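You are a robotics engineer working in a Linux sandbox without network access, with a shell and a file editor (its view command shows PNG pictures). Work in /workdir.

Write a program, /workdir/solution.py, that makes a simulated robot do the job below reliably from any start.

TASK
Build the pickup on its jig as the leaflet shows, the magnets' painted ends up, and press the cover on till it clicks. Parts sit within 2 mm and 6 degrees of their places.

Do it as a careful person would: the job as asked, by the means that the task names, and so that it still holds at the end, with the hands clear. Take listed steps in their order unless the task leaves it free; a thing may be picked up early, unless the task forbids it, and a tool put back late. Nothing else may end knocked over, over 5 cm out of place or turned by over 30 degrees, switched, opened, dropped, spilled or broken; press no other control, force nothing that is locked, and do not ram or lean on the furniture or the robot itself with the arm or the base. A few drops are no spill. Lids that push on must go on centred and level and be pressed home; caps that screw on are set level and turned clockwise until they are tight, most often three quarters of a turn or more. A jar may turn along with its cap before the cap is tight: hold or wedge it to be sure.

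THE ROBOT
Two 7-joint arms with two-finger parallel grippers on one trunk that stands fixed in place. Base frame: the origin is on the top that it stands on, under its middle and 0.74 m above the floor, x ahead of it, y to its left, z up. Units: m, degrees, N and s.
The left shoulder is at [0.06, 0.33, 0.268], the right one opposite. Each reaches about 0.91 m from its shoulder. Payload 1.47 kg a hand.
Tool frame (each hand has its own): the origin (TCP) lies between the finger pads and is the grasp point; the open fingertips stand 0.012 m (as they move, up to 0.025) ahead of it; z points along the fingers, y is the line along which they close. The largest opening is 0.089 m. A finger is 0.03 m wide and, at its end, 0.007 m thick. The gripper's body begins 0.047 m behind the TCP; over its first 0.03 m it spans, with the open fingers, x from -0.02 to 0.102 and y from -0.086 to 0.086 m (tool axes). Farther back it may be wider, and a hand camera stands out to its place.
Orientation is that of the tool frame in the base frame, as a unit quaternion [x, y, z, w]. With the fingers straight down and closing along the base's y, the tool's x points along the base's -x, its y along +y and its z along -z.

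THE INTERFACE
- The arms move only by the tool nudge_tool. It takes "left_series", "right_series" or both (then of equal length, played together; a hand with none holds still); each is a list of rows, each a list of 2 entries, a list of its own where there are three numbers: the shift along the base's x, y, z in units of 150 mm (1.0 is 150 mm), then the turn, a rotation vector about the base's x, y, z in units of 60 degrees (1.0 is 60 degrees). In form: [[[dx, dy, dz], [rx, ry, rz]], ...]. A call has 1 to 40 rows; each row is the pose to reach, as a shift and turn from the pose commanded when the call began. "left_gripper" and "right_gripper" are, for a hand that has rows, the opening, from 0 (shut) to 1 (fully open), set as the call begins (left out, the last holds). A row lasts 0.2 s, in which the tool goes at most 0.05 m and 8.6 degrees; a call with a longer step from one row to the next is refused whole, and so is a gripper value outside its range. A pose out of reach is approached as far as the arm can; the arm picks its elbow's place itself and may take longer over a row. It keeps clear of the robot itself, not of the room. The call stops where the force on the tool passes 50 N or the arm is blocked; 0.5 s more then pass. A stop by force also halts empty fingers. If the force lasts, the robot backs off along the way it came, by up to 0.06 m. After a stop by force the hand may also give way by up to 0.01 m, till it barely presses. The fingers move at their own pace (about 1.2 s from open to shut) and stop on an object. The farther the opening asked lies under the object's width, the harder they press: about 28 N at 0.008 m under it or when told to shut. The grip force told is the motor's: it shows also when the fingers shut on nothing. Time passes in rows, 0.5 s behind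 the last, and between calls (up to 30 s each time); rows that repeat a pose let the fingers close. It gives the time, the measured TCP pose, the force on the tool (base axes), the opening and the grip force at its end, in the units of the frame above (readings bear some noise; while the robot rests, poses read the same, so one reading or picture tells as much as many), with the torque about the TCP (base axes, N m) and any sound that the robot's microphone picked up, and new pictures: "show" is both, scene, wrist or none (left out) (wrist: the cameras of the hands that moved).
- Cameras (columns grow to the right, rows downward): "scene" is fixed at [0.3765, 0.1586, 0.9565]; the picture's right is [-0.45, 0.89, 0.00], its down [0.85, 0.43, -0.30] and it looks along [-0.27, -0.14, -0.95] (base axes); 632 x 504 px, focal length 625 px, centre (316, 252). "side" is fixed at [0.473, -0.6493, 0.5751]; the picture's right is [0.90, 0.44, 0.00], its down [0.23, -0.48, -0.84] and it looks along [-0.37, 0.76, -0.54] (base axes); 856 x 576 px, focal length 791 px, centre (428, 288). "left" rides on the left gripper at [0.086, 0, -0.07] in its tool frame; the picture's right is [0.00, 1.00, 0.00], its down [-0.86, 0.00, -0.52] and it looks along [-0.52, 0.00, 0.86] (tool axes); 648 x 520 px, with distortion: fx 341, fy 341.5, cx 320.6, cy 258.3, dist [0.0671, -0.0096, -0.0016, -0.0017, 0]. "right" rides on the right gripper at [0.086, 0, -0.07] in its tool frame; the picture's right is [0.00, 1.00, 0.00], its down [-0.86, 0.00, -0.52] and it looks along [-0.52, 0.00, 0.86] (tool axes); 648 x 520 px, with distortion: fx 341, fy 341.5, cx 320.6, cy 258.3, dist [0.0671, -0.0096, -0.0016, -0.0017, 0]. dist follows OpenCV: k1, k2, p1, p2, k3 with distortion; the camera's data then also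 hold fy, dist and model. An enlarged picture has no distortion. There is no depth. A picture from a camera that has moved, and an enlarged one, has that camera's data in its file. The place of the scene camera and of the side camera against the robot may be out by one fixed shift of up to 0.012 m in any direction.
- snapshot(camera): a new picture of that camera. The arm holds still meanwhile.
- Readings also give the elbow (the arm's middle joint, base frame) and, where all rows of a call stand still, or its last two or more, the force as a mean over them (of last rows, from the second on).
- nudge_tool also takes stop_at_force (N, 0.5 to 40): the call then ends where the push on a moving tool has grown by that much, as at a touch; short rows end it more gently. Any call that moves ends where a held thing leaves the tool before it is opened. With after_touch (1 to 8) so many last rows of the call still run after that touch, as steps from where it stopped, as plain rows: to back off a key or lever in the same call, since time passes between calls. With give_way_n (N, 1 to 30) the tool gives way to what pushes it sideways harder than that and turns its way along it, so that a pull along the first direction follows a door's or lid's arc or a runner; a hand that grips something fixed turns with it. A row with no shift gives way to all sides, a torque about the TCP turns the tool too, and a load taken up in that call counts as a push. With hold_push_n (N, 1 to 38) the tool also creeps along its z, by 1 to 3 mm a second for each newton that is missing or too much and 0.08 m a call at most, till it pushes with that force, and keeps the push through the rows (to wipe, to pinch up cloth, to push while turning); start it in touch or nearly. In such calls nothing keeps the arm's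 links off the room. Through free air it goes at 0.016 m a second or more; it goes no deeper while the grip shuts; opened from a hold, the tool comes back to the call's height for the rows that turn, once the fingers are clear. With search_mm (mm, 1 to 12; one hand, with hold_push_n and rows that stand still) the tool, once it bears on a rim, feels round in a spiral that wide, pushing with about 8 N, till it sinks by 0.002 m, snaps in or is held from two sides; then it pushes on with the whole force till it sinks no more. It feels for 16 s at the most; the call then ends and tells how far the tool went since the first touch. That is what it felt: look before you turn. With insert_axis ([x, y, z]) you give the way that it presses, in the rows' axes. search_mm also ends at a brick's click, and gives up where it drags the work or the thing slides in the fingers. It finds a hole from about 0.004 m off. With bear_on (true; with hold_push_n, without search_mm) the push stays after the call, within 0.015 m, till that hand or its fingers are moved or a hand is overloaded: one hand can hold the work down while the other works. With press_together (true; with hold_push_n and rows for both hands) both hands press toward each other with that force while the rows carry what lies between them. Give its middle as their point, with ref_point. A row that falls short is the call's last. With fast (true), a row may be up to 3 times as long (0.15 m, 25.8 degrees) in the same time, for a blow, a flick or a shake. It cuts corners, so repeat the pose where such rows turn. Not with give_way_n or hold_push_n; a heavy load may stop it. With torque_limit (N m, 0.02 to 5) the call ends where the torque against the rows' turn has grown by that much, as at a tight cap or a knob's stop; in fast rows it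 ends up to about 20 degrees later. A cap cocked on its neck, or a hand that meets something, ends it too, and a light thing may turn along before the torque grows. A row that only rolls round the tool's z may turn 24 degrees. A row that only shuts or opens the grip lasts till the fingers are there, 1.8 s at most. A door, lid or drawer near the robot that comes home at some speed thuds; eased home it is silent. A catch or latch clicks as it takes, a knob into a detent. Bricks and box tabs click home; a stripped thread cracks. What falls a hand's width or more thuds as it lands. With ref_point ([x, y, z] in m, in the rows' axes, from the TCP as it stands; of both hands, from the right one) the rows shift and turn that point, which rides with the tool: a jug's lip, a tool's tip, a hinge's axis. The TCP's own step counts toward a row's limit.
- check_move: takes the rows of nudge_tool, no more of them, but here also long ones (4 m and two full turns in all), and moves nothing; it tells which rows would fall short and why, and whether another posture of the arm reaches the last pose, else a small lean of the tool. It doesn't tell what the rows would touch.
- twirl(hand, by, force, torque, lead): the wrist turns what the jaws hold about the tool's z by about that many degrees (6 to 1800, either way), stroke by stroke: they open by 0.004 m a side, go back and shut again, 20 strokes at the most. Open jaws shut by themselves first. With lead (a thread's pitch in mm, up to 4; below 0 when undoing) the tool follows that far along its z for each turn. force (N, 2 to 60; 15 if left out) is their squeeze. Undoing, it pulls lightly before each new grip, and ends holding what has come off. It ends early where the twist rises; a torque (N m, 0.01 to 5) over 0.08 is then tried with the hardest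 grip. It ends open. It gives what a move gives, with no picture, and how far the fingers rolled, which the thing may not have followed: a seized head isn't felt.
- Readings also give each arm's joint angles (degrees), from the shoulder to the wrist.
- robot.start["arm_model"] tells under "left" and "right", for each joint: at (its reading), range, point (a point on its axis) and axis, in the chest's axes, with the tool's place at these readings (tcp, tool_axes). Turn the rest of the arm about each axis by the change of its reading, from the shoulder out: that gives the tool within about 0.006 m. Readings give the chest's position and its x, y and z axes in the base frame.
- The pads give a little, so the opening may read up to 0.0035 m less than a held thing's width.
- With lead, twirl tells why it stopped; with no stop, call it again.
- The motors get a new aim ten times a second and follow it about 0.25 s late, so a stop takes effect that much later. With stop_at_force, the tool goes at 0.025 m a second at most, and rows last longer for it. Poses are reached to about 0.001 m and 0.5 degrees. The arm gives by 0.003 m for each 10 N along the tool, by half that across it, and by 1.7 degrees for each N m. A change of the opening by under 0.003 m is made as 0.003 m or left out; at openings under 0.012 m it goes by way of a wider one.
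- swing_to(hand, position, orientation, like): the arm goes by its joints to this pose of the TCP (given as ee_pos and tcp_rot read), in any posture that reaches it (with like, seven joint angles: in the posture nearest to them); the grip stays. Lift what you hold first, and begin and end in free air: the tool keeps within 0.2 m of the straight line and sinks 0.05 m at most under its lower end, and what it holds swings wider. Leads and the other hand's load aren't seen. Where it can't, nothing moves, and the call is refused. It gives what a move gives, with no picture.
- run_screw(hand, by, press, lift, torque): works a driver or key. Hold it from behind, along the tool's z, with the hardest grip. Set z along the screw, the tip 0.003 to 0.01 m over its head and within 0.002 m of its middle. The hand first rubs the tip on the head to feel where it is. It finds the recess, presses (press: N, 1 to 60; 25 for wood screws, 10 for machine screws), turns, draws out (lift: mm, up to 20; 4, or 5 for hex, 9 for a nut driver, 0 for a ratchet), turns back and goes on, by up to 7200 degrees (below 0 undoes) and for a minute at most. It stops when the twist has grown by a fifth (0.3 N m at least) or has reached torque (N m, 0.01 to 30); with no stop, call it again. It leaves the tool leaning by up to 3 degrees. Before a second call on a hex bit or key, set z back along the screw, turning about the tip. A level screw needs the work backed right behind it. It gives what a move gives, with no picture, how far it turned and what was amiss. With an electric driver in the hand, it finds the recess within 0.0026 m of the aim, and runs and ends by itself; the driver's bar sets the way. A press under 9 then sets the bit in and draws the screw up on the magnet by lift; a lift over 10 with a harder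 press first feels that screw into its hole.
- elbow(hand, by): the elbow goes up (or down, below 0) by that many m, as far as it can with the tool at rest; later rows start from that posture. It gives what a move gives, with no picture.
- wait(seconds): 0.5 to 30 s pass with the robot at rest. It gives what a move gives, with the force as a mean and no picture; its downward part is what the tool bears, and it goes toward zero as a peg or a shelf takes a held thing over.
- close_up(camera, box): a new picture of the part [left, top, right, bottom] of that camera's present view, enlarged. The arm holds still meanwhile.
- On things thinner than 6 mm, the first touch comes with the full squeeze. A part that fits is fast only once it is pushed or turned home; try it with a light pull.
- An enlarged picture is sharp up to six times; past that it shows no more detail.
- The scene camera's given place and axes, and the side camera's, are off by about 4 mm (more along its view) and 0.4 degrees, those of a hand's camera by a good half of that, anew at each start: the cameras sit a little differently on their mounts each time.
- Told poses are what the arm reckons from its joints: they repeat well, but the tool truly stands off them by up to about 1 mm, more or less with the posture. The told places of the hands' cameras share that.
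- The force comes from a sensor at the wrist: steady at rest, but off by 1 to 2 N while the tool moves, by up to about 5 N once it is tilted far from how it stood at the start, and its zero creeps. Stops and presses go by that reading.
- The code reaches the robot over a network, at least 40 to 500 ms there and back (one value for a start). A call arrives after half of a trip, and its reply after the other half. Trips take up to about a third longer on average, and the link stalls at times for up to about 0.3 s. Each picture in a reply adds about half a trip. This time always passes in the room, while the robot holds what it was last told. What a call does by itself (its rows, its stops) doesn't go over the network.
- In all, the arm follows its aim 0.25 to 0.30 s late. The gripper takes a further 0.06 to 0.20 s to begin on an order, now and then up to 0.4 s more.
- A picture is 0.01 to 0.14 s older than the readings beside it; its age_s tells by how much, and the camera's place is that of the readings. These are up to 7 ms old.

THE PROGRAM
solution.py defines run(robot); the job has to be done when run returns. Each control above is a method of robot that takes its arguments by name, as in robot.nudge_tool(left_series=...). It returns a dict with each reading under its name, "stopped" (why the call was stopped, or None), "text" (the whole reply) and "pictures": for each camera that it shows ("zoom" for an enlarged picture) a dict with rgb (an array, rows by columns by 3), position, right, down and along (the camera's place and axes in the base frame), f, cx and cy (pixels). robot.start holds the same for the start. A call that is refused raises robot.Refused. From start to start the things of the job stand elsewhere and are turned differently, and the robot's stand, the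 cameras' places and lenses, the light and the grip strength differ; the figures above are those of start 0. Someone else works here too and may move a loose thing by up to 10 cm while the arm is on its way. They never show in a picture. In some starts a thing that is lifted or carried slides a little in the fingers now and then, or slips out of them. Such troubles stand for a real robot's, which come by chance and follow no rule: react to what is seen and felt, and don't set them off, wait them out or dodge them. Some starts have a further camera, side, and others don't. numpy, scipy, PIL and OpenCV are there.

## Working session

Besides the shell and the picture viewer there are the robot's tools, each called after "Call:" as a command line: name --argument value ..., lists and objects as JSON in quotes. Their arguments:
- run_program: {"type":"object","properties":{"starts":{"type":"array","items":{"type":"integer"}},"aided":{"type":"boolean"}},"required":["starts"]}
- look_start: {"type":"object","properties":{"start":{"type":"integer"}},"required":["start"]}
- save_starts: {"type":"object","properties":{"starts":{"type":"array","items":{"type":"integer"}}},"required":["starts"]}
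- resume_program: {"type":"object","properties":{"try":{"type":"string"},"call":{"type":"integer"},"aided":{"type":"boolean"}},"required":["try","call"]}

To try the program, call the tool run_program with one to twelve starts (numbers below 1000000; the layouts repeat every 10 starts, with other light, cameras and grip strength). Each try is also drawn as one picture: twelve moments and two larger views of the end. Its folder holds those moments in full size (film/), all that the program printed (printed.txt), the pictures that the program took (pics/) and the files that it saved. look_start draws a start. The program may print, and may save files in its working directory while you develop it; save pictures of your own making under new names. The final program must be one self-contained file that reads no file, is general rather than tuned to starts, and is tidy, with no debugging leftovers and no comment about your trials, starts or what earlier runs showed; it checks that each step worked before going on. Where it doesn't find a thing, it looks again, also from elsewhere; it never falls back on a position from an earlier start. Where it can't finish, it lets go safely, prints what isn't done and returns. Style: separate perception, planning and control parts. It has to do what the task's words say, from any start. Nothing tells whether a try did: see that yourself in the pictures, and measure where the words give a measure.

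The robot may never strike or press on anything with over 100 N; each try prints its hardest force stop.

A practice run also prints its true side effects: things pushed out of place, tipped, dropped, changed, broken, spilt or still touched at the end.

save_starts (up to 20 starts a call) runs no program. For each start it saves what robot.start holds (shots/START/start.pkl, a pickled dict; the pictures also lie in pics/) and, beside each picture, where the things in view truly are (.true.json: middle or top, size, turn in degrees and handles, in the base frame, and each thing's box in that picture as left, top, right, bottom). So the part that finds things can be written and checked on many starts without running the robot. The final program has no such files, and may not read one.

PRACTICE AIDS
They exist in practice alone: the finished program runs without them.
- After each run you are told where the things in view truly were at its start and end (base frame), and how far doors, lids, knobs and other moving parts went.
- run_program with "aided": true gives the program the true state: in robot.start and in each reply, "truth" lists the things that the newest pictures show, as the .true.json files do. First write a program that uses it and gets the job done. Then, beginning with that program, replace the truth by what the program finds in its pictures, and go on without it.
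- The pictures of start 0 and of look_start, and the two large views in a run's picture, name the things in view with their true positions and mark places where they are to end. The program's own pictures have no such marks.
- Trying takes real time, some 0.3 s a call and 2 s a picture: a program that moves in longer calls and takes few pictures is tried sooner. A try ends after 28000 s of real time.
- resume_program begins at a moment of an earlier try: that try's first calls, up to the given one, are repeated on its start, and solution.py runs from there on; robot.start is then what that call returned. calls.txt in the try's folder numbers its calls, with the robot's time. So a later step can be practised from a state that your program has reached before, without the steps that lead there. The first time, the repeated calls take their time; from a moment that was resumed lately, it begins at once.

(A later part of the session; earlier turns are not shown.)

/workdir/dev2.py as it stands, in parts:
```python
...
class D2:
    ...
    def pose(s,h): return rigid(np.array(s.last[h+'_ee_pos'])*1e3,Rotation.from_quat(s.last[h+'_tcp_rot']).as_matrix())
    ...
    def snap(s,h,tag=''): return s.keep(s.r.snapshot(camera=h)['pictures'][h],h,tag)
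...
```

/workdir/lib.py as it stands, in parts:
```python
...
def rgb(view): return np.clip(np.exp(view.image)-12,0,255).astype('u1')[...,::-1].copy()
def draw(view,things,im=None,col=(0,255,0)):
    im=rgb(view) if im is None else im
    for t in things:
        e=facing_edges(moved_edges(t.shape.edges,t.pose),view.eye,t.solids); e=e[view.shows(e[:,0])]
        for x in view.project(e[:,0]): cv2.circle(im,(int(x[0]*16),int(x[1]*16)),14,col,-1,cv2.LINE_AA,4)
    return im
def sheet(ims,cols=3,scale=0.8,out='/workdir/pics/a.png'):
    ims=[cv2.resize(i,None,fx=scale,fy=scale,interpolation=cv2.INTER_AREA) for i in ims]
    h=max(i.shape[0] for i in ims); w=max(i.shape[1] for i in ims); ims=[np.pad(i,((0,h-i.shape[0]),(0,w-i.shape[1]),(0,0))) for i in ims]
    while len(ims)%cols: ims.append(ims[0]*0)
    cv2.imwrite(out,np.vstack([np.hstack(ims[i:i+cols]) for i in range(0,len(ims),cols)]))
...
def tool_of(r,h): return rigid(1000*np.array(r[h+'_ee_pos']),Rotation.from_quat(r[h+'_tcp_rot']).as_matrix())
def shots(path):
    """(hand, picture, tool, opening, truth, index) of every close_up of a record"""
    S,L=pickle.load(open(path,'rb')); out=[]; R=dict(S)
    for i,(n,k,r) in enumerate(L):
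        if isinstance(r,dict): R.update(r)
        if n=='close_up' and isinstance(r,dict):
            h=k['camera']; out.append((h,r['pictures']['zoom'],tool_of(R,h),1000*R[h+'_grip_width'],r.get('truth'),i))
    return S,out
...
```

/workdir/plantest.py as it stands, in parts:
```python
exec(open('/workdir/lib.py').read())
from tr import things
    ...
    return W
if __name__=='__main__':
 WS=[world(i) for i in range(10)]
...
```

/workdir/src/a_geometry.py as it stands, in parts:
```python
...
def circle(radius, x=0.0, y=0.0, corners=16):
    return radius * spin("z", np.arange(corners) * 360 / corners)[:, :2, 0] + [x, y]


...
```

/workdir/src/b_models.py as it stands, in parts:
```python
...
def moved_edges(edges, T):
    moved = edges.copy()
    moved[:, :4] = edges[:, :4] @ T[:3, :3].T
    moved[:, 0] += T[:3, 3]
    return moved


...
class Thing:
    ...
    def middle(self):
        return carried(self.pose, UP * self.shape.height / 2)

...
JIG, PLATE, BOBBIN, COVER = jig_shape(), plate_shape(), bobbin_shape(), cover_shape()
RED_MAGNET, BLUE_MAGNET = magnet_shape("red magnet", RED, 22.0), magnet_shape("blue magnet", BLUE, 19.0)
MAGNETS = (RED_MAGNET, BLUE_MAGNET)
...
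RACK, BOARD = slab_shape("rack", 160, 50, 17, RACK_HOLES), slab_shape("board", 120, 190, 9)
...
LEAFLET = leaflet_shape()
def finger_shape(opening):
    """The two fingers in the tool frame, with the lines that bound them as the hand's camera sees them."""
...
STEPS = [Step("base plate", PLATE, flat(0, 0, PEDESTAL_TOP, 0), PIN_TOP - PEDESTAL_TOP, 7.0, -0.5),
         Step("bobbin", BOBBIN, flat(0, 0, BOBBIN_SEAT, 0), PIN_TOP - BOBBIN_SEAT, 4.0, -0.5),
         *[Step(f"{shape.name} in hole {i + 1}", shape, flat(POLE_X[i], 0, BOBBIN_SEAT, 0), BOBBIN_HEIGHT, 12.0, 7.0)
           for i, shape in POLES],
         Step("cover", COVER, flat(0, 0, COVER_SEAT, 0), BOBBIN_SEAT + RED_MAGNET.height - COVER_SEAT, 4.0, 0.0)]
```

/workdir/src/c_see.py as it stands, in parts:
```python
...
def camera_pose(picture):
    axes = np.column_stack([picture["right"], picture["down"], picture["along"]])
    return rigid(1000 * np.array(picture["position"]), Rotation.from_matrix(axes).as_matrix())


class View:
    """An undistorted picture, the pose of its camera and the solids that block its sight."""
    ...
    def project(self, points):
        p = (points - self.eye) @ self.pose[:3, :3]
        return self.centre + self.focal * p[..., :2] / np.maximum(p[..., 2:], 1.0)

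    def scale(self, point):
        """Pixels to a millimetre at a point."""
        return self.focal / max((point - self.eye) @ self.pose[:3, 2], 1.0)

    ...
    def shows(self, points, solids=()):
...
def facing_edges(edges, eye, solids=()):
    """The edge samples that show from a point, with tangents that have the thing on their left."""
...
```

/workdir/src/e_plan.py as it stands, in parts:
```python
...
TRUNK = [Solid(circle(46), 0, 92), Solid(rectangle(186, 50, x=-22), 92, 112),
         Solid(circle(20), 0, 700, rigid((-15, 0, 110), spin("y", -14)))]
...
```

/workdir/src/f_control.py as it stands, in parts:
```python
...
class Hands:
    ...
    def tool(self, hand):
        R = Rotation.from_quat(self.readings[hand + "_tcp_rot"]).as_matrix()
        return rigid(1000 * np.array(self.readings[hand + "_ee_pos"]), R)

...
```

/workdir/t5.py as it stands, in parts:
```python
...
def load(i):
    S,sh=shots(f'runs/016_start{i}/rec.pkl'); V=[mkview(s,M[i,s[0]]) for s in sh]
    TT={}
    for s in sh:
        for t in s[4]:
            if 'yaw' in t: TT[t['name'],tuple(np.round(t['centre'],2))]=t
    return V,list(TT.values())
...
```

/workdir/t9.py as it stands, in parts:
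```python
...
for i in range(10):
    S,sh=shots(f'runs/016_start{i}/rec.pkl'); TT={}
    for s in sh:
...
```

```bash
cd /workdir && sed -n 1,135p runs/018_start4/log.txt | cut -c1-210
```

```text
[  1     1]    nudge l [362.2 150.3 379.2] w 88.8 F [ 0.   0.5 -0.2] [  54  -25  -17  115   -7   89 -142]  
[  2     3]    nudge r [ 427.4 -175.9  380.5] w 88.8 F [-0.1  0.3  0. ] [  84  -24  -47  106  -18   90 -141]  
[  2     3] route 2 (0.0s)
[  3     5]    swing l [235.   63.3 654.3] w 88.8 F [0.1 0.  0. ] [ 70 -27  -8  77  -2 100 -72] dq 2 
[  4     7]    swing l [ 59.7 196.8 841.5] w 88.8 F [0.1 0.2 0. ] [ 88 -30  -1  39   2 110  -1] dq 2 
[  4     7] route 1 (0.0s)
[  5     9]    swing r [ 242.9 -259.9  388.6] w 88.8 F [ 0.2  0.2 -0.3] [  83  -56  -33  121  -14  116 -121] dq 2 
[  6    10]    nudge r [ 243.3 -260.2  388.4] w 40.0 F [ 0.1  0.4 -0.2] [  83  -56  -33  121  -14  116 -121]  
[  7    10]    picture right
[  7    10] true_mount [ 2.7 -1.5  0.6  0.  -0.1 -0.1] (0.2s)
[  8    10]    picture right
[  8    10] route 1 (0.0s)
[  9    17]    swing r [245.7   1.9 388.4] w 40.0 F [ 0.   0.1 -0.2] [  58  -10   -5  101   12   99 -126] dq 1 
[ 10    17]    picture right
[ 10    17] route 2 (0.0s)
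[ 11    23]    swing r [145.3  -4.3 649.9] w 40.0 F [ 0.2  0.2 -0.3] [ 72 -20  -1  70   6 104 -63] dq 2 
[ 12    25]    swing r [  60.4 -196.2  841.5] w 40.0 F [ 0.3 -0.1 -0.4] [ 88 -30  -1  40   2 110  -1] dq 2 
[ 12    25] route 2 (0.0s)
[ 13    27]    swing l [ 81.9 205.8 637.3] w 88.8 F [0.2 0.1 0. ] [ 85 -53   1  88  -4 114  39] dq 4 
[ 14    29]    swing l [116.6 260.3 387.8] w 88.8 F [-0.3  0.1  0. ] [ 90 -76   3 137 -15 118  84] dq 0 
[ 15    30]    nudge l [117.  260.7 388.7] w 39.6 F [ 0.3 -0.3  0.1] [ 90 -75   3 137 -15 118  84]  
[ 16    30]    picture left
[ 16    30] true_mount [-2.9  0.9  4.3 -0.  -0.1 -0.1] (0.4s)
[ 17    30]    picture left
[ 17    30] route 1 (0.0s)
[ 18    37]    swing l [326.7  30.5 393.2] w 39.6 F [-0.3 -0.3  0. ] [ 61 -22  -4 115 -15  79  59] dq 3 
[ 19    37]    picture left
[ 19    37] find_leaflet [<leafle [384.2  69.8  -0.7] y-94 t0.2 s0.69/0.93>] (0.6s)
[ 19    37] review 
      <jig [164.9  29.3   0.5] y-90 t0.5 s0.92/0.53 err[-1.9 -0.6 -0.5] tt0>
      <board [168.8 176.8   0.3] y88 t0.4 s0.99/1.00 err[-2.2 -0.2 -4.2] tt0>
      <base p [110.5 179.7  21.5] y-93 t2.0 s0.77/1.00 err[-1.5  0.8  4.3] tt0>
      <bobbin [173.9 176.1   6.3] y-92 t0.5 s0.85/1.00 err[-2.  -0.7 -3.1] tt0>
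      <cover [283.  124.6  -5.9] y61 t1.3 s0.89/1.00 err[-0.8 -1.4 -5.9] tt0>
      <blue m [79.6 62.5 -0.3] y-90 t0.2 s1.00/1.00 err[-2.4 -0.5 -0.8] tt0> (1.7s)
[ 19    37] review 
      <rack [ 178.  -180.8    2.3] y90 t0.1 s0.99/0.81>
      <jig [167.6  29.    0.6] y-90 t0.6 s0.92/1.00 err[ 0.8 -0.9 -0.4] tt0>
      <board [172.  175.7   0.2] y88 t0.4 s0.98/0.92 err[ 1.  -1.2 -4.3] tt0>
      <base p [113.4 176.9  20.3] y-92 t3.2 s0.98/1.00 err[ 1.4 -1.9  2.9] tt0>
      <bobbin [176.9 177.2   4.4] y-92 t1.3 s0.76/1.00 err[ 0.8  0.2 -5.2] tt0>
      <cover [285.8 126.1  -2.5] y61 t0.9 s0.97/1.00 err[ 1.8  0.2 -2.5] tt0>
      <red ma [ 143.  -161.4    0. ] y90 t0.3 s0.90/1.00 err[ 1.  -1.4  0. ] tt0>
      <red ma [ 224.2 -131.4   -0.1] y90 t0.2 s1.00/1.00 err[ 1.2 -1.4 -0.1] tt0>
      <blue m [ 180.5 -192.8   10.3] y90 t8.9 s1.00/0.65 err[ 2.1 -1.2 -0.3] tt0>
      <blue m [82.5 62.   0.2] y-90 t0.1 s1.00/1.00 err[ 0.5 -0.9 -0.3] tt0>
      <blue m [ 213.2 -186.7    0.1] y90 t0.1 s0.99/1.00 err[ 1.2 -1.7 -0.4] tt0>
      <blue m [ 221.3 -226.9   -0.1] y90 t0.1 s1.00/1.00 err[ 1.3 -1.9 -0.6] tt0> (3.1s)
[ 19    37] review 
      <rack [ 179.  -180.4    1. ] y90 t0.3 s1.00/0.99>
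      <red ma [ 225.2 -130.    -0.1] y90 t0.3 s1.00/1.00 err[ 2.1  0.  -0.1] tt0>
      <red ma [ 144.  -160.2    0.3] y90 t0.1 s1.00/1.00 err[ 1.9 -0.1  0.3] tt0>
      <blue m [ 181.6 -188.3   10.8] y92 t16.7 s1.00/0.71 err[ 3.   1.5 -0.2] tt0>
      <blue m [ 214.2 -185.     0.1] y90 t0.4 s0.86/1.00 err[ 2.2  0.1 -0.4] tt0>
      <blue m [ 222.3 -224.9   -0. ] y90 t0.1 s0.69/1.00 err[ 2.3  0.1 -0.5] tt0> (1.0s)
[ 19    37] plan_pick <opt right c102 [108.3 177.7  43.2] lean3 yaw-92 g0 [  27   34   66  113  -40   61 -155]> (0.7s)
[ 19    37] route 2 (0.0s)
[ 20    46]    swing l [192.9  16.2 667.9] w 39.6 F [-0.1 -0.1  0. ] [ 72 -26   0  78  -6  94  28] dq 4 
[ 21    48]    swing l [ 59.8 196.1 840.4] w 39.6 F [ 0.2 -0.2 -0.3] [ 87 -31  -1  42   3 109  -1] dq 3 
[ 21    48] route 3 (0.0s)
[ 22    50]    swing r [ 95.3 108.3 653. ] w 40.0 F [ 0.1  0.4 -0.1] [ 67  -9  23  64 -12  94 -52] dq 1 
[ 23    52]    swing r [161.2 221.  346.4] w 40.0 F [ 0.   0.  -0.2] [  47   13   45   89  -26   77 -104] dq 1 
[ 24    55]    swing r [107.7 178.7 120.6] w 40.0 F [-0.1 -0.1  0. ] [  28   34   66  113  -40   60 -155] dq 0 
[ 25    56]    nudge r [107.6 178.7 120.8] w 40.0 F [-0.1 -0.4  0. ] [  28   34   66  113  -40   60 -155]  
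[ 26    56]    picture right
[ 26    56] review 
      <board [170.9 178.2   0.1] y88 t0.5 s0.88/0.70 err[-0.1  1.3 -4.4] tt0>
      <base p [112.  179.5  18. ] y-92 t0.0 s1.00/1.00 err[0.  0.6 0.8] tt0>
      <bobbin [176.1 177.2   9.3] y-92 t0.4 s0.99/0.87 err[ 0.1  0.3 -0.2] tt0> (0.4s)
[ 26    56] follow_up <opt right c19 [108.  179.6  41.2] lean0 yaw-92 g0 [  23   37   70  114  -41   59 -155]> (0.0s)
[ 27    58]    nudge r [107.7 179.9  63.6] w 40.0 F [-0.2  0.1 -0.2] [  30   40   61  115  -45   52 -153]  
[ 28    58]    picture right
[ 28    58] measure <base p [111.7 179.5  17.6] y-92 t1.3 s0.87/1.00 err[-0.2  0.7  0.5] tt0> (0.0s)
[ 28    58] follow_up <opt right c20 [108.2 179.5  40.9] lean1 yaw-92 g0 [  21   38   72  114  -42   59 -155]> (0.0s)
[ 29    58]    nudge r [109.4 179.3  59.9] w 40.0 F [0.1 0.  0. ] [  29   40   61  116  -45   51 -153]  
[ 30    61]    nudge r [107.6 180.   41.2] w 40.0 F [ 0.2  0.1 -0.1] [  30   42   58  116  -47   49 -152]  stop_at_force=4 
[ 31    62]    nudge r [107.8 180.1  41.4] w 30.0 F [0.5 0.2 0.3] [  30   42   58  116  -47   49 -152]  
[ 32    64]    nudge r [109.4 179.1  63. ] w 30.0 F [ 0.   0.2 -0.4] [  28   40   61  116  -44   51 -154]  
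[ 33    65]    nudge r [109.  179.4 121.3] w 30.0 F [ 0.2  0.2 -0.6] [  23   35   69  114  -38   57 -158]  
[ 33    65] explore 5 (0.0s)
[ 33    65] route 2 (0.1s)
[ 34    67]    swing r [295.8 132.1 198.6] w 30.0 F [-0.2  0.1 -0.6] [ -18   45   94  120  -53   59 -158] dq 1 
[ 35    68]    swing r [163.4  29.4 120.6] w 30.0 F [ 0.2  0.2 -0.5] [ -21   54  102  140  -57   69 -153] dq 0 
[ 36    69]    nudge r [164.5  29.3  66.1] w 30.0 F [-0.3  0.1 -0.2] [ -16   53   91  142  -64   62 -151]  
[ 37    69]    picture right
[ 37    69] sight_assembly True <jig [166.7  34.    0.1] y-90 t0.1 s0.83/0.40 err[-0.2  4.  -0.9] tt0> (0.1s)
[ 37    69] find_held <base p [168.3  28.5  42.7] y-90 t0.9 s0.90/0.66 err[0.2 0.5 0.5] tt2> moved [0.6 0.1 0.2 0.8 0.4 0. ] (0.0s)
[ 38    70]    nudge r [163.   34.5  66.4] w 30.0 F [-0.2  0.  -0.1] [ -16   54   90  142  -65   62 -151]  
[ 39    70]    picture right
[ 39    70] sight_assembly True <jig [166.7  30.9   0.5] y-90 t0.3 s0.73/0.40 err[-0.2  0.9 -0.5] tt0> (0.1s)
[ 39    70] find_held <base p [166.7  34.   42.9] y-90 t0.4 s0.89/0.66 err[-0.3  0.   0.8] tt1> moved [ 0.  -0.   0.  -0.4  0.1  0. ] (0.1s)
[ 40    72]    nudge r [163.   31.6  66.1] w 30.0 F [ 0.2  0.3 -0.5] [ -17   53   91  143  -65   61 -150]  
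[ 41    72]    picture right
[ 41    72] sight_assembly True <jig [167.1  30.4   0.5] y-90 t0.4 s0.78/0.39 err[ 0.1  0.3 -0.5] tt0> (0.1s)
[ 41    72] find_held <base p [166.8  31.2  42.7] y-90 t0.3 s0.92/0.64 err[-0.2  0.2  0.5] tt1> moved [ 0.   0.  -0.   0.1 -0.1 -0. ] (0.0s)
[ 42    73]    nudge r [163.7  30.4  65. ] w 30.0 F [ 0.4  0.2 -0.4] [ -17   53   91  143  -65   61 -150]  
[ 43    74]    nudge r [163.4  30.6  63.3] w 30.0 F [ 0.2 -0.2 -0.2] [ -17   53   90  143  -66   61 -150]  
[ 44    75]    nudge r [162.9  30.5  56. ] w 30.0 F [-0.3  0.   0.4] [ -16   53   89  143  -67   60 -149]  stop_at_force=4 stopped in row 6 (right hand): the force on the tool changed by as much as was asked; t
[ 45    76]    nudge r [162.9  30.5  55.9] w 39.6 F [0.4 0.  0.2] [ -16   54   89  143  -67   60 -150]  
[ 46    78]    nudge r [164.   30.8  79.6] w 39.6 F [0.3 0.1 0. ] [ -19   53   94  143  -63   62 -151]  
[ 47    78]    picture right
[ 47    78] sight_assembly True <jig [167.1  30.6   0.4] y-90 t0.3 s0.54/0.71 err[ 0.1  0.5 -0.6] tt0> (0.1s)
[ 47    78] lift_of 1.267733549032112 (0.1s)
[ 48    80]    nudge r [167.6  30.9  73.7] w 0.0 F [0.1 0.1 0.2] [ -18   53   92  142  -64   62 -151]  
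[ 49    80]    nudge r [167.9  30.9  68.6] w 0.0 F [0.1 0.2 0.2] [ -17   53   91  142  -64   62 -151]  
[ 50    81]    nudge r [167.3  29.6  65.7] w 0.0 F [0.1 0.3 0.1] [ -17   53   91  143  -65   62 -151]  
[ 51    84]    nudge r [166.9  30.4  53.6] w 0.0 F [-0.3  0.1  0.5] [ -16   53   88  143  -67   60 -150]  stop_at_force=6 stopped in row 9 (right hand): the force on the tool changed by as much as was asked; th
[ 52    85]    nudge r [166.3  30.5  78.6] w 40.0 F [ 0.1  0.4 -0.4] [ -18   53   93  142  -63   63 -152]  
[ 52    85] press False (0.1s)
[ 53    85]    picture right
[ 53    85] sight_assembly True <jig [166.8  30.4   0.5] y-90 t0.3 s0.62/0.70 err[-0.2  0.4 -0.5] tt0> (0.1s)
[ 53    85] lift_of 1.4617388209805497 (0.1s)
[ 54    87]    nudge r [167.5  30.7  73.8] w 0.0 F [-0.1  0.3 -0.2] [ -18   53   92  142  -64   62 -151]  
[ 55    87]    nudge r [166.6  30.3  68.7] w 0.0 F [ 0.1 -0.1 -0.1] [ -17   53   91  143  -64   62 -151]  
[ 56    88]    nudge r [166.7  30.3  65.8] w 0.0 F [ 0.3 -0.2  0.1] [ -17   53   91  143  -65   61 -151]  
[ 57    91]    nudge r [167.5  30.7  53.5] w 0.0 F [ 0.  -0.5  0.7] [ -15   52   88  142  -66   60 -150]  stop_at_force=6 stopped in row 9 (right hand): the force on the tool changed by as much as was asked; th
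[ 58    92]    nudge r [166.9  30.5  79. ] w 40.0 F [ 0.2  0.3 -0.3] [ -18   52   93  142  -62   63 -152]  
[ 58    92] press False (0.1s)
[ 59    92]    picture right
[ 59    92] sight_assembly True <jig [166.9  30.7   0.4] y-90 t0.3 s0.58/0.70 err[-0.   0.6 -0.6] tt0> (0.2s)
[ 59    92] lift_of 1.3889042346320366 (0.1s)
[ 60    94]    nudge r [166.9  31.   73.5] w 0.0 F [0.  0.1 0. ] [ -18   52   92  142  -63   62 -152]  
[ 61    94]    nudge r [167.   31.2  69. ] w 0.0 F [-0.3  0.9  0.5] [ -17   52   91  142  -64   62 -151]  
[ 62    95]    nudge r [167.3  30.1  66.1] w 0.0 F [ 0.   0.2 -0.1] [ -17   52   91  143  -65   61 -151]  
[ 63    98]    nudge r [167.1  30.6  53.8] w 0.0 F [0.5 0.  0.4] [ -15   52   88  142  -66   60 -150]  stop_at_force=6 stopped in row 8 (right hand): the force on the tool changed by as much as was asked; the c
[ 64    99]    nudge r [166.8  30.   78.7] w 40.0 F [ 0.1  0.2 -0.3] [ -18   52   93  142  -62   63 -152]  
[ 64    99] press False (0.1s)
[ 64    99] !!!! base plate: it does not go home
[ 65   100]    nudge r [167.3  30.7 120.7] w 40.0 F [ 0.   0.3 -0.2] [ -22   52  102  141  -57   68 -154]  
[ 65   100] explore 5 (0.1s)
[ 65   100] route 3 (0.1s)
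[ 66   101]    swing r [197.3  28.6 142. ] w 40.0 F [ 0.  -0.2  0. ] [  -2   43   93  125  -51   89 -123] dq 1 
[ 67   103]    swing r [ 304.9 -153.9  222.5] w 40.0 F [ 0.2  0.  -0.3] [  17    2   41  123  -27  101 -136] dq 2 
[ 68   105]    swing r [ 246.4 -258.3  389.1] w 40.0 F [-0.1  0.  -0.1] [  42  -41  -15  122   -2  112 -150] dq 1 
[ 69   105]    picture right
```

```bash
cd /workdir && cat > sn.py <<'E'
exec(open('/workdir/lib.py').read())
SH={s.name:s for s in (JIG,RACK,BOARD,LEAFLET,PLATE,BOBBIN,COVER,*MAGNETS)}
class Run:
    def __init__(s,run):
        s.dir=glob.glob(f'/workdir/runs/{run}*')[0]; s.S,s.L=pickle.load(open(s.dir+'/rec.pkl','rb')); s.N=pickle.load(open(s.dir+'/snap.pkl','rb'))
    def readings(s,k):
        R=dict(s.S)
        for n,kw,r in s.L[:k]:
            if isinstance(r,dict): R.update(r)
        return R
    def view(s,k):
        n,kw,r=s.L[k-1]; assert n=='close_up',n; h=kw['camera']; R=s.readings(k); T=tool_of(R,h); w=1000*R[h+'_grip_width']
        pic=r['pictures']['zoom']; p0=camera_pose(pic)
        poses=[x[2] for x in s.N if x[0]>=k and np.linalg.norm(x[2][:3,3]-p0[:3,3])<12]
        v=View(pic,poses[0] if poses else p0,Thing(finger_shape(w),T).solids+TRUNK); v.tool=T; v.truth=r.get('truth'); return v
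    def things(s,k,tag=None): return [Thing(SH[n],p) for x in s.N if x[0]==k and (tag is None or x[1]==tag) for n,p in x[3]]
if __name__=='__main__':
    R=Run(sys.argv[1]); ims=[]
    for a in sys.argv[2:]:
        k=int(a.strip('r')); v=R.view(k); im=rgb(v) if 'r' in a else draw(v,R.things(k)); cv2.putText(im,str(k),(5,25),0,0.8,(0,255,255),2); ims.append(im)
    sheet(ims,2 if len(ims)<=4 else 3,1.0 if len(ims)<=4 else 0.8)
E
python3 sn.py 018 37 41 47 47r; sed -n '/done base/,$p' runs/018_start4/log.txt | grep -v -E "^      |nudge|swing|picture|route|explore" | cut -c1-200 | head -90
```

```text
[204   331] build =========== done base plate (90.5s)
[204   331] plan_pick <opt right c42 [175.1 178.   39. ] lean2 yaw88 g8 [ 79  16  -2 116   1  47 -12]> (0.4s)
[208   335] review 
[208   335] follow_up <opt right c1 [175.8 176.2  44.5] lean0 yaw88 g8 [ 80  17  -3 114   1  50 -11]> (0.0s)
[210   337] measure <bobbin [175.8 176.2   9.7] y-92 t0.6 s0.86/0.98 err[-0.1 -0.6  0.2] tt0> (0.0s)
[210   337] follow_up <opt right c0 [176.1 176.4  44.7] lean1 yaw88 g8 [ 79  17  -2 114   1  50 -12]> (0.0s)
[218   347] sight_assembly True <jig [166.8  30.    0.3] y-90 t0.5 s0.95/0.40 err[-0.1  0.1 -0.7] tt0> (0.1s)
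[218   347] find_held <bobbin [167.   31.   43.8] y-90 t0.4 s0.86/0.70 err[-0.1 -0.   1.3] tt1> moved [ 0.6  0.1 -0.7 -0.3  0.5 -0. ] (0.1s)
[224   354] sight_assembly True <jig [166.7  29.6   0.4] y-90 t0.3 s0.80/0.60 err[-0.3 -0.3 -0.6] tt0> (0.1s)
[224   354] lift_of 0.8256597412059179 (0.1s)
[231   363] press False (0.1s)
[232   363] sight_assembly True <jig [166.5  29.8   0.4] y-90 t0.7 s0.83/0.55 err[-0.4 -0.1 -0.6] tt0> (0.1s)
[232   363] lift_of 0.7463422638997486 (0.1s)
[232   363] build =========== done bobbin (2.0s)
[232   363] plan_pick <opt left c34 [ 221.9 -128.8   39.7] lean0 yaw-0 g0 [ 67  11   4 122  -1  47  71]> (5.7s)
[240   379] review 
[240   379] follow_up <opt left c1 [ 223.  -129.5   39.9] lean0 yaw0 g0 [ 66  11   5 122  -1  47  71]> (0.0s)
[242   381] measure <red ma [ 222.5 -129.2   -1.1] y90 t0.1 s0.74/1.00 err[-0.5  0.8 -1.1] tt0> (0.2s)
[242   381] follow_up <opt left c0 [ 222.5 -129.2   38.5] lean0 yaw0 g0 [ 67  11   4 122  -1  47  71]> (0.0s)
[250   392] sight_assembly True <jig [166.3  30.2   0.7] y-90 t0.8 s0.97/0.79 err[-0.5  0.2 -0.3] tt0> (0.1s)
[250   392] find_held <red ma [165.6  35.   50. ] y-165 t2.1 s0.76/0.77 err[-2.   0.2 -1. ] tt1> moved [  -1.4   -0.4    1.7    2.7   -0.1 -180. ] (0.0s)
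[256   398] sight_assembly True <jig [166.   30.4   0.5] y-90 t0.9 s0.95/0.94 err[-0.8  0.4 -0.5] tt0> (0.2s)
[256   398] lift_of None (0.1s)
[256   398] !!!! red magnet in hole 3: it is not in its place
[270   423] review 
[270   423] review 
[270   423] review 
[270   423] plan_pick <opt left c45 [ 132.8 -158.5   39.9] lean0 yaw-0 g5 [ 76  12   6 120  -2  47  83]> (2.3s)
[274   434] review 
[274   434] follow_up <opt left c6 [ 133.8 -159.6   39.3] lean0 yaw0 g5 [ 75  13   6 120  -2  48  83]> (0.0s)
[276   436] measure <red ma [ 141.6 -159.3   -1. ] y90 t0.1 s0.82/0.95 err[-0.4  0.7 -1. ] tt0> (0.2s)
[276   436] follow_up <opt left c5 [ 133.7 -159.3   38.7] lean0 yaw0 g5 [ 75  13   6 120  -2  47  83]> (0.0s)
[284   446] sight_assembly True <jig [166.6  30.2   0.5] y-90 t0.7 s0.95/0.92 err[-0.2  0.2 -0.5] tt0> (0.1s)
[284   446] find_held <red ma [166.   35.5  54.3] y-150 t4.0 s0.92/0.69 err[0.4 0.1 0.3] tt2> moved [  0.7   0.5  -1.2  -4.7   2.3 179.9] (0.0s)
[286   448] sight_assembly True <jig [166.5  30.6   0.1] y-90 t0.7 s0.94/0.86 err[-0.3  0.6 -0.9] tt0> (0.2s)
[286   448] find_held <red ma [167.7  35.7  51.8] y-150 t0.6 s0.90/0.70 err[0.8 0.8 0.8] tt3> moved [ 0.2  0.1 -0.2 -0.3 -0.  -0.1] (0.2s)
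[292   454] sight_assembly True <jig [166.   30.8   0.4] y-90 t0.7 s0.92/0.94 err[-0.8  0.8 -0.6] tt0> (0.1s)
[292   454] lift_of 2.6483912286712226 (0.1s)
[299   465] press False (0.2s)
[300   465] sight_assembly True <jig [166.4  31.4   0.4] y-90 t0.4 s0.85/0.95 err[-0.5  1.3 -0.6] tt0> (0.2s)
[300   465] lift_of 2.6000585484858405 (0.1s)
[305   472] press False (0.1s)
[306   472] sight_assembly True <jig [166.3  31.1   0.4] y-90 t0.4 s0.85/0.97 err[-0.6  1.  -0.6] tt0> (0.2s)
[306   472] lift_of 3.2349771208136353 (0.1s)
[311   479] press False (0.1s)
[311   479] !!!! red magnet in hole 3: it does not go home
[324   502] review 
[324   502] review 
[324   502] review 
[324   502] !!!! red magnet in hole 3: no way of taking it and setting it in
[336   530] review 
[336   530] review 
[336   530] review 
[336   530] !!!! red magnet in hole 3: no way of taking it and setting it in
[348   557] review 
[348   557] review 
[348   557] review 
[348   557] !!!! red magnet in hole 3: no way of taking it and setting it in
[360   584] review 
[360   584] review 
[360   584] review 
[360   584] !!!! red magnet in hole 3: no way of taking it and setting it in
[360   584] !!!! Not finished: gave up on the red magnet in hole 3
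[360   584] !!!! real 751 cpu 155 sim 583.7
```

View /workdir/pics/a.png

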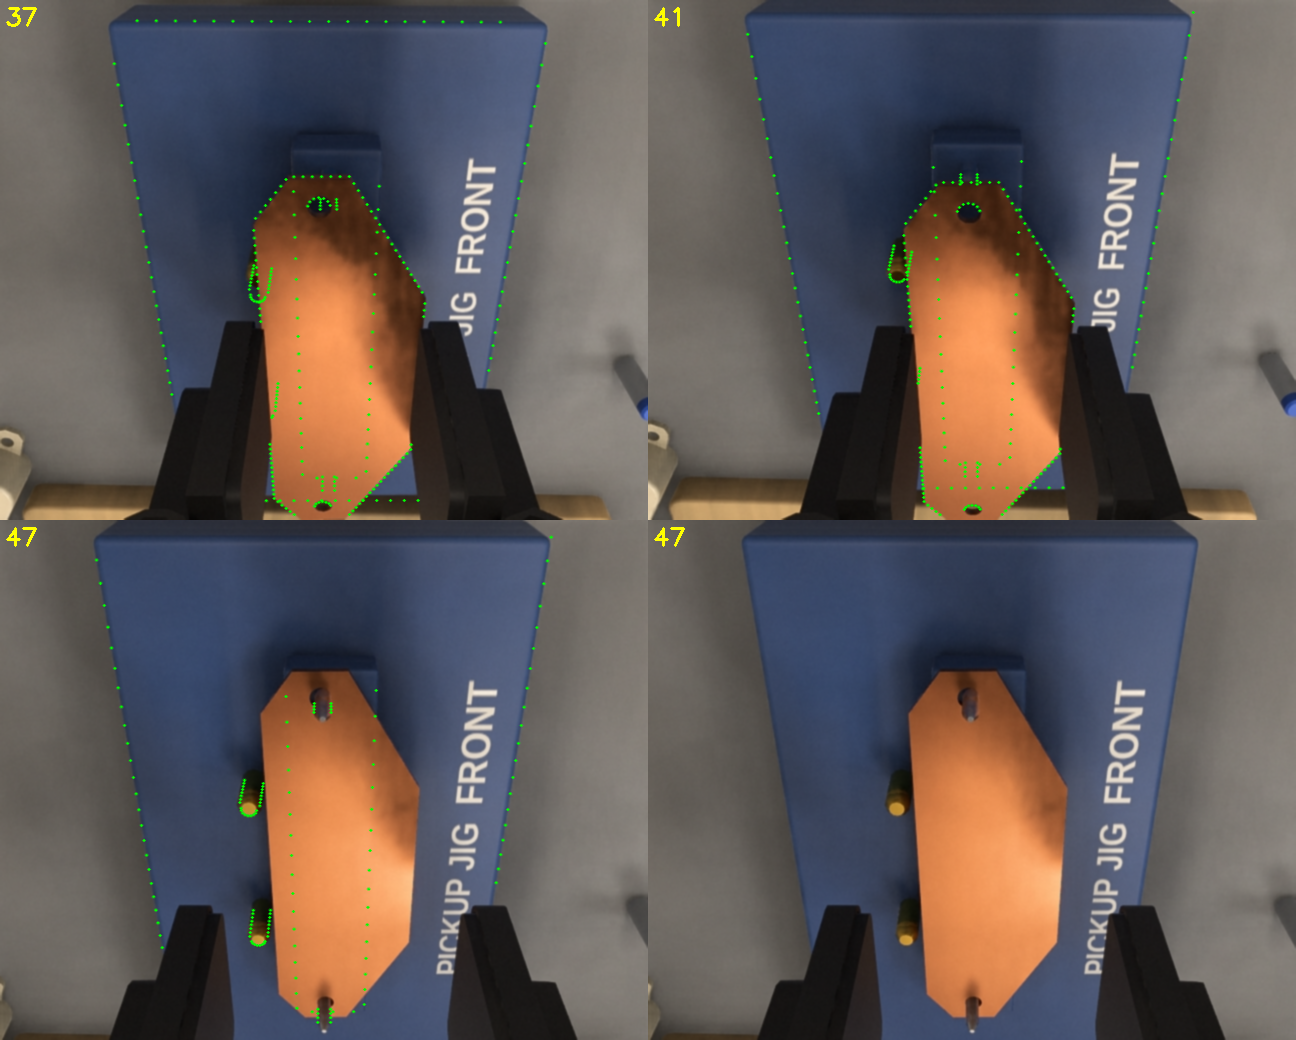

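```bash
cd /workdir && grep -E "^\[(24[3-9]|25[0-6]|28[3-9]|29[0-9]) " runs/018_start4/log.txt | grep -E "nudge|swing" | cut -c1-190
```

```text
[243   382]    nudge l [ 222.5 -129.5   57.6] w 12.8 F [ 0.  -0.3  0.3] [ 65  18   5 124  -3  38  72]  
[244   385]    nudge l [ 222.4 -129.6   38.9] w 12.8 F [-0.1 -0.5  0.2] [ 65  21   5 124  -3  35  73]  stop_at_force=4 
[245   386]    nudge l [ 222.3 -129.5   38.8] w 6.4 F [ 0.2 -0.3  0.2] [ 65  21   5 124  -3  35  73]  
[246   387]    nudge l [ 222.3 -129.2   61.2] w 6.4 F [-0.1 -0.1 -0.2] [ 65  18   6 124  -3  38  73]  
[247   389]    nudge l [ 222.6 -128.7  121. ] w 6.4 F [ 0.1 -0.2 -0.2] [ 64  11   6 122  -2  47  72]  
[248   391]    swing l [167.   35.8 121.2] w 6.4 F [ 0.1 -0.7  0. ] [ 40 -24  31 157  18  46  71] dq 1 
[249   392]    nudge l [167.3  35.2  91.4] w 6.4 F [ 0.1 -0.3  0.5] [ 39 -19  33 159  17  39  72]  
[251   393]    nudge l [167.   35.4  89.3] w 6.4 F [0.3 0.1 0.2] [ 38 -19  35 158  15  38  74]  
[252   394]    nudge l [167.5  34.4  88.4] w 6.4 F [ 0.  -0.4  0.2] [ 38 -19  35 159  16  38  74]  
[253   395]    nudge l [167.6  34.9  83.1] w 6.4 F [-0.1 -0.2  0.8] [ 38 -18  35 159  15  36  74]  stop_at_force=4 stopped in row 5 (left hand): the force on the tool changed by as much as w
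[254   397]    nudge l [167.7  34.8  83.1] w 12.8 F [ 0.2 -0.3  0.1] [ 37 -17  36 159  15  37  74]  
[255   398]    nudge l [167.4  35.1 107.2] w 12.8 F [ 0.2 -0.3  0. ] [ 39 -22  34 157  16  43  73]  
[283   446]    nudge l [158.5  31.9  92.9] w 6.4 F [ 0.  -0.3  0.3] [ 71 -17   0 159   1  37 100]  
[285   448]    nudge l [158.8  30.1  89.7] w 6.4 F [-0.1  0.   0. ] [ 70 -14   3 157  -2  39 104]  
[287   449]    nudge l [158.9  29.8  85.7] w 6.4 F [-0.2 -0.6  0.1] [ 70 -13   3 156  -2  39 104]  
[288   450]    nudge l [157.6  30.2  83.7] w 6.4 F [ 0.3 -0.6  0.2] [ 70 -13   3 157  -2  39 104]  
[289   451]    nudge l [158.1  30.1  74.2] w 6.4 F [ 0.1 -0.6  0.1] [ 70 -11   3 157  -2  36 104]  stop_at_force=4 
[290   452]    nudge l [158.   30.2  74.2] w 12.8 F [ 0.  -0.3  0. ] [ 70 -11   3 157  -2  36 104]  
[291   454]    nudge l [157.8  30.4  98.1] w 12.8 F [ 0.1 -0.3 -0.1] [ 70 -15   3 156  -1  42 104]  
[293   455]    nudge l [157.8  30.  121.4] w 12.8 F [ 0.2 -0.8 -0.2] [ 70 -19   3 154  -1  47 103]  
[294   458]    swing l [167.4  35.9 121.1] w 12.8 F [-0.1 -0.6 -0.1] [ 78 -21  -8 157  -4  44 -17] dq 1 
[295   459]    nudge l [167.2  36.2  96. ] w 0.0 F [ 0.  -0.3  0.1] [ 78 -17  -8 158  -3  39 -18]  
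[296   460]    nudge l [167.3  35.9  90.6] w 0.0 F [-0.2 -0.4  0.1] [ 78 -16  -8 159  -3  38 -18]  
[297   461]    nudge l [166.2  35.9  87.6] w 0.0 F [ 0.1 -0.7  0.3] [ 78 -16  -8 159  -3  37 -18]  
[298   463]    nudge l [167.   36.1  74.2] w 0.0 F [ 0.4 -0.5  0.7] [ 78 -13  -9 160  -2  34 -19]  stop_at_force=6 stopped in row 10 (left hand): the force on the tool changed by as much as 
[299   465]    nudge l [167.3  36.4 101.1] w 40.0 F [ 0.  -0.5  0.2] [ 77 -18  -8 158  -2  40 -19]  
```

```bash
cd /workdir && cat > t10.py <<'E'
exec(open('sn.py').read().split("if __name__")[0])
R=Run('018'); ims=[]
for k,box in ((250,None),(284,None),(292,None),(300,None)):
    v=R.view(k); c=v.project(np.array([167,32,50.])).astype(int); 
    big=cv2.resize(rgb(v),None,fx=2,fy=2,interpolation=cv2.INTER_CUBIC)
    T=R.things(k)
    if k>290: T.append(Thing(RED_MAGNET,T[0].pose@STEPS[2].seat))
    for t in T[2:]:
        e=facing_edges(moved_edges(t.shape.edges,t.pose),v.eye,t.solids); e=e[v.shows(e[:,0])]
        for x in (v.project(e[:,0])+0.5)*2-0.5: cv2.circle(big,(int(x[0]*16),int(x[1]*16)),16,(0,255,0),-1,cv2.LINE_AA,4)
    x0,y0=np.clip(2*c-[340,280],0,[1296-680,1040-560]); ims.append(big[y0:y0+560,x0:x0+680])
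sheet(ims,2,1.0)
E
python3 t10.py
```

```text
(no output)
```

View /workdir/pics/a.png

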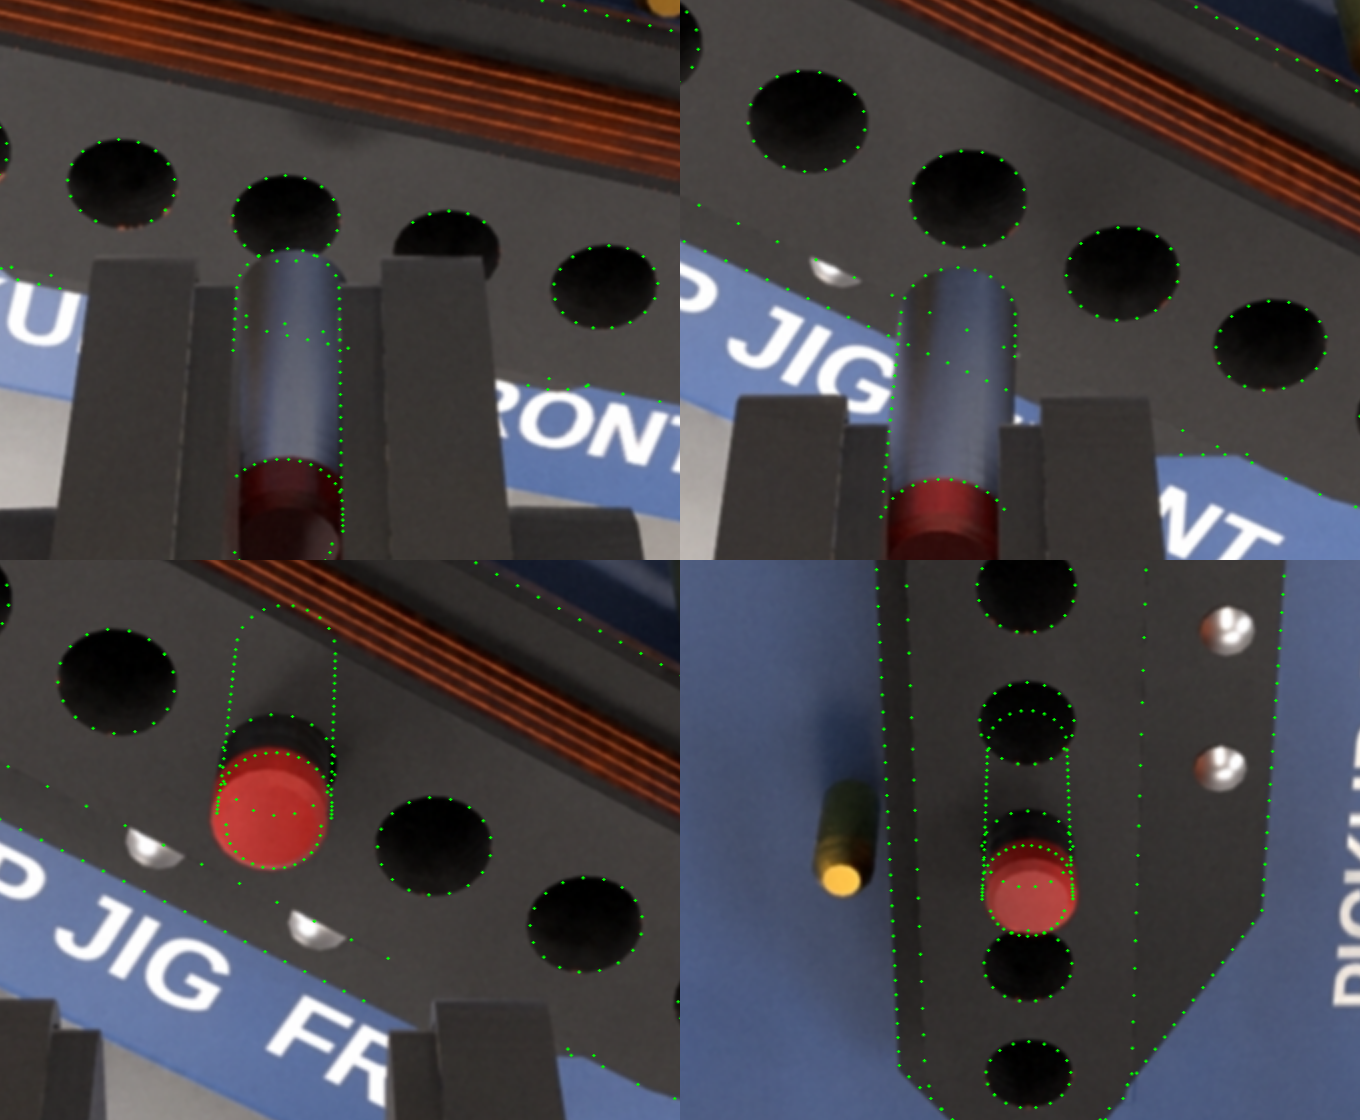

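```bash
cd /workdir && cat > t11.py <<'E'
exec(open('sn.py').read().split("if __name__")[0])
R=Run('018'); ims=[]
for k in (242,276,240,284):
    v=R.view(k); t=[t for t in R.things(k) if t.shape in MAGNETS]; t=min(t,key=lambda t:np.linalg.norm(t.middle[:2]-v.tool[:2,3])); c=v.project(t.middle).astype(int)
    z=int(round(22/v.scale(t.middle)))
    big=cv2.resize(rgb(v),None,fx=z,fy=z,interpolation=cv2.INTER_CUBIC); big=np.clip(255*(big/255.)**0.7,0,255).astype('u1')
    e=facing_edges(moved_edges(t.shape.edges,t.pose),v.eye,t.solids); e=e[v.shows(e[:,0])]
    for x in (v.project(e[:,0])+0.5)*z-0.5: cv2.circle(big,(int(x[0]*16),int(x[1]*16)),16,(0,255,0),-1,cv2.LINE_AA,4)
    x0,y0=np.maximum(z*c-[160,260],0); ims.append(big[y0:y0+520,x0:x0+320])
sheet(ims,4,1.0)
E
python3 t11.py
```

```text
(no output)
```

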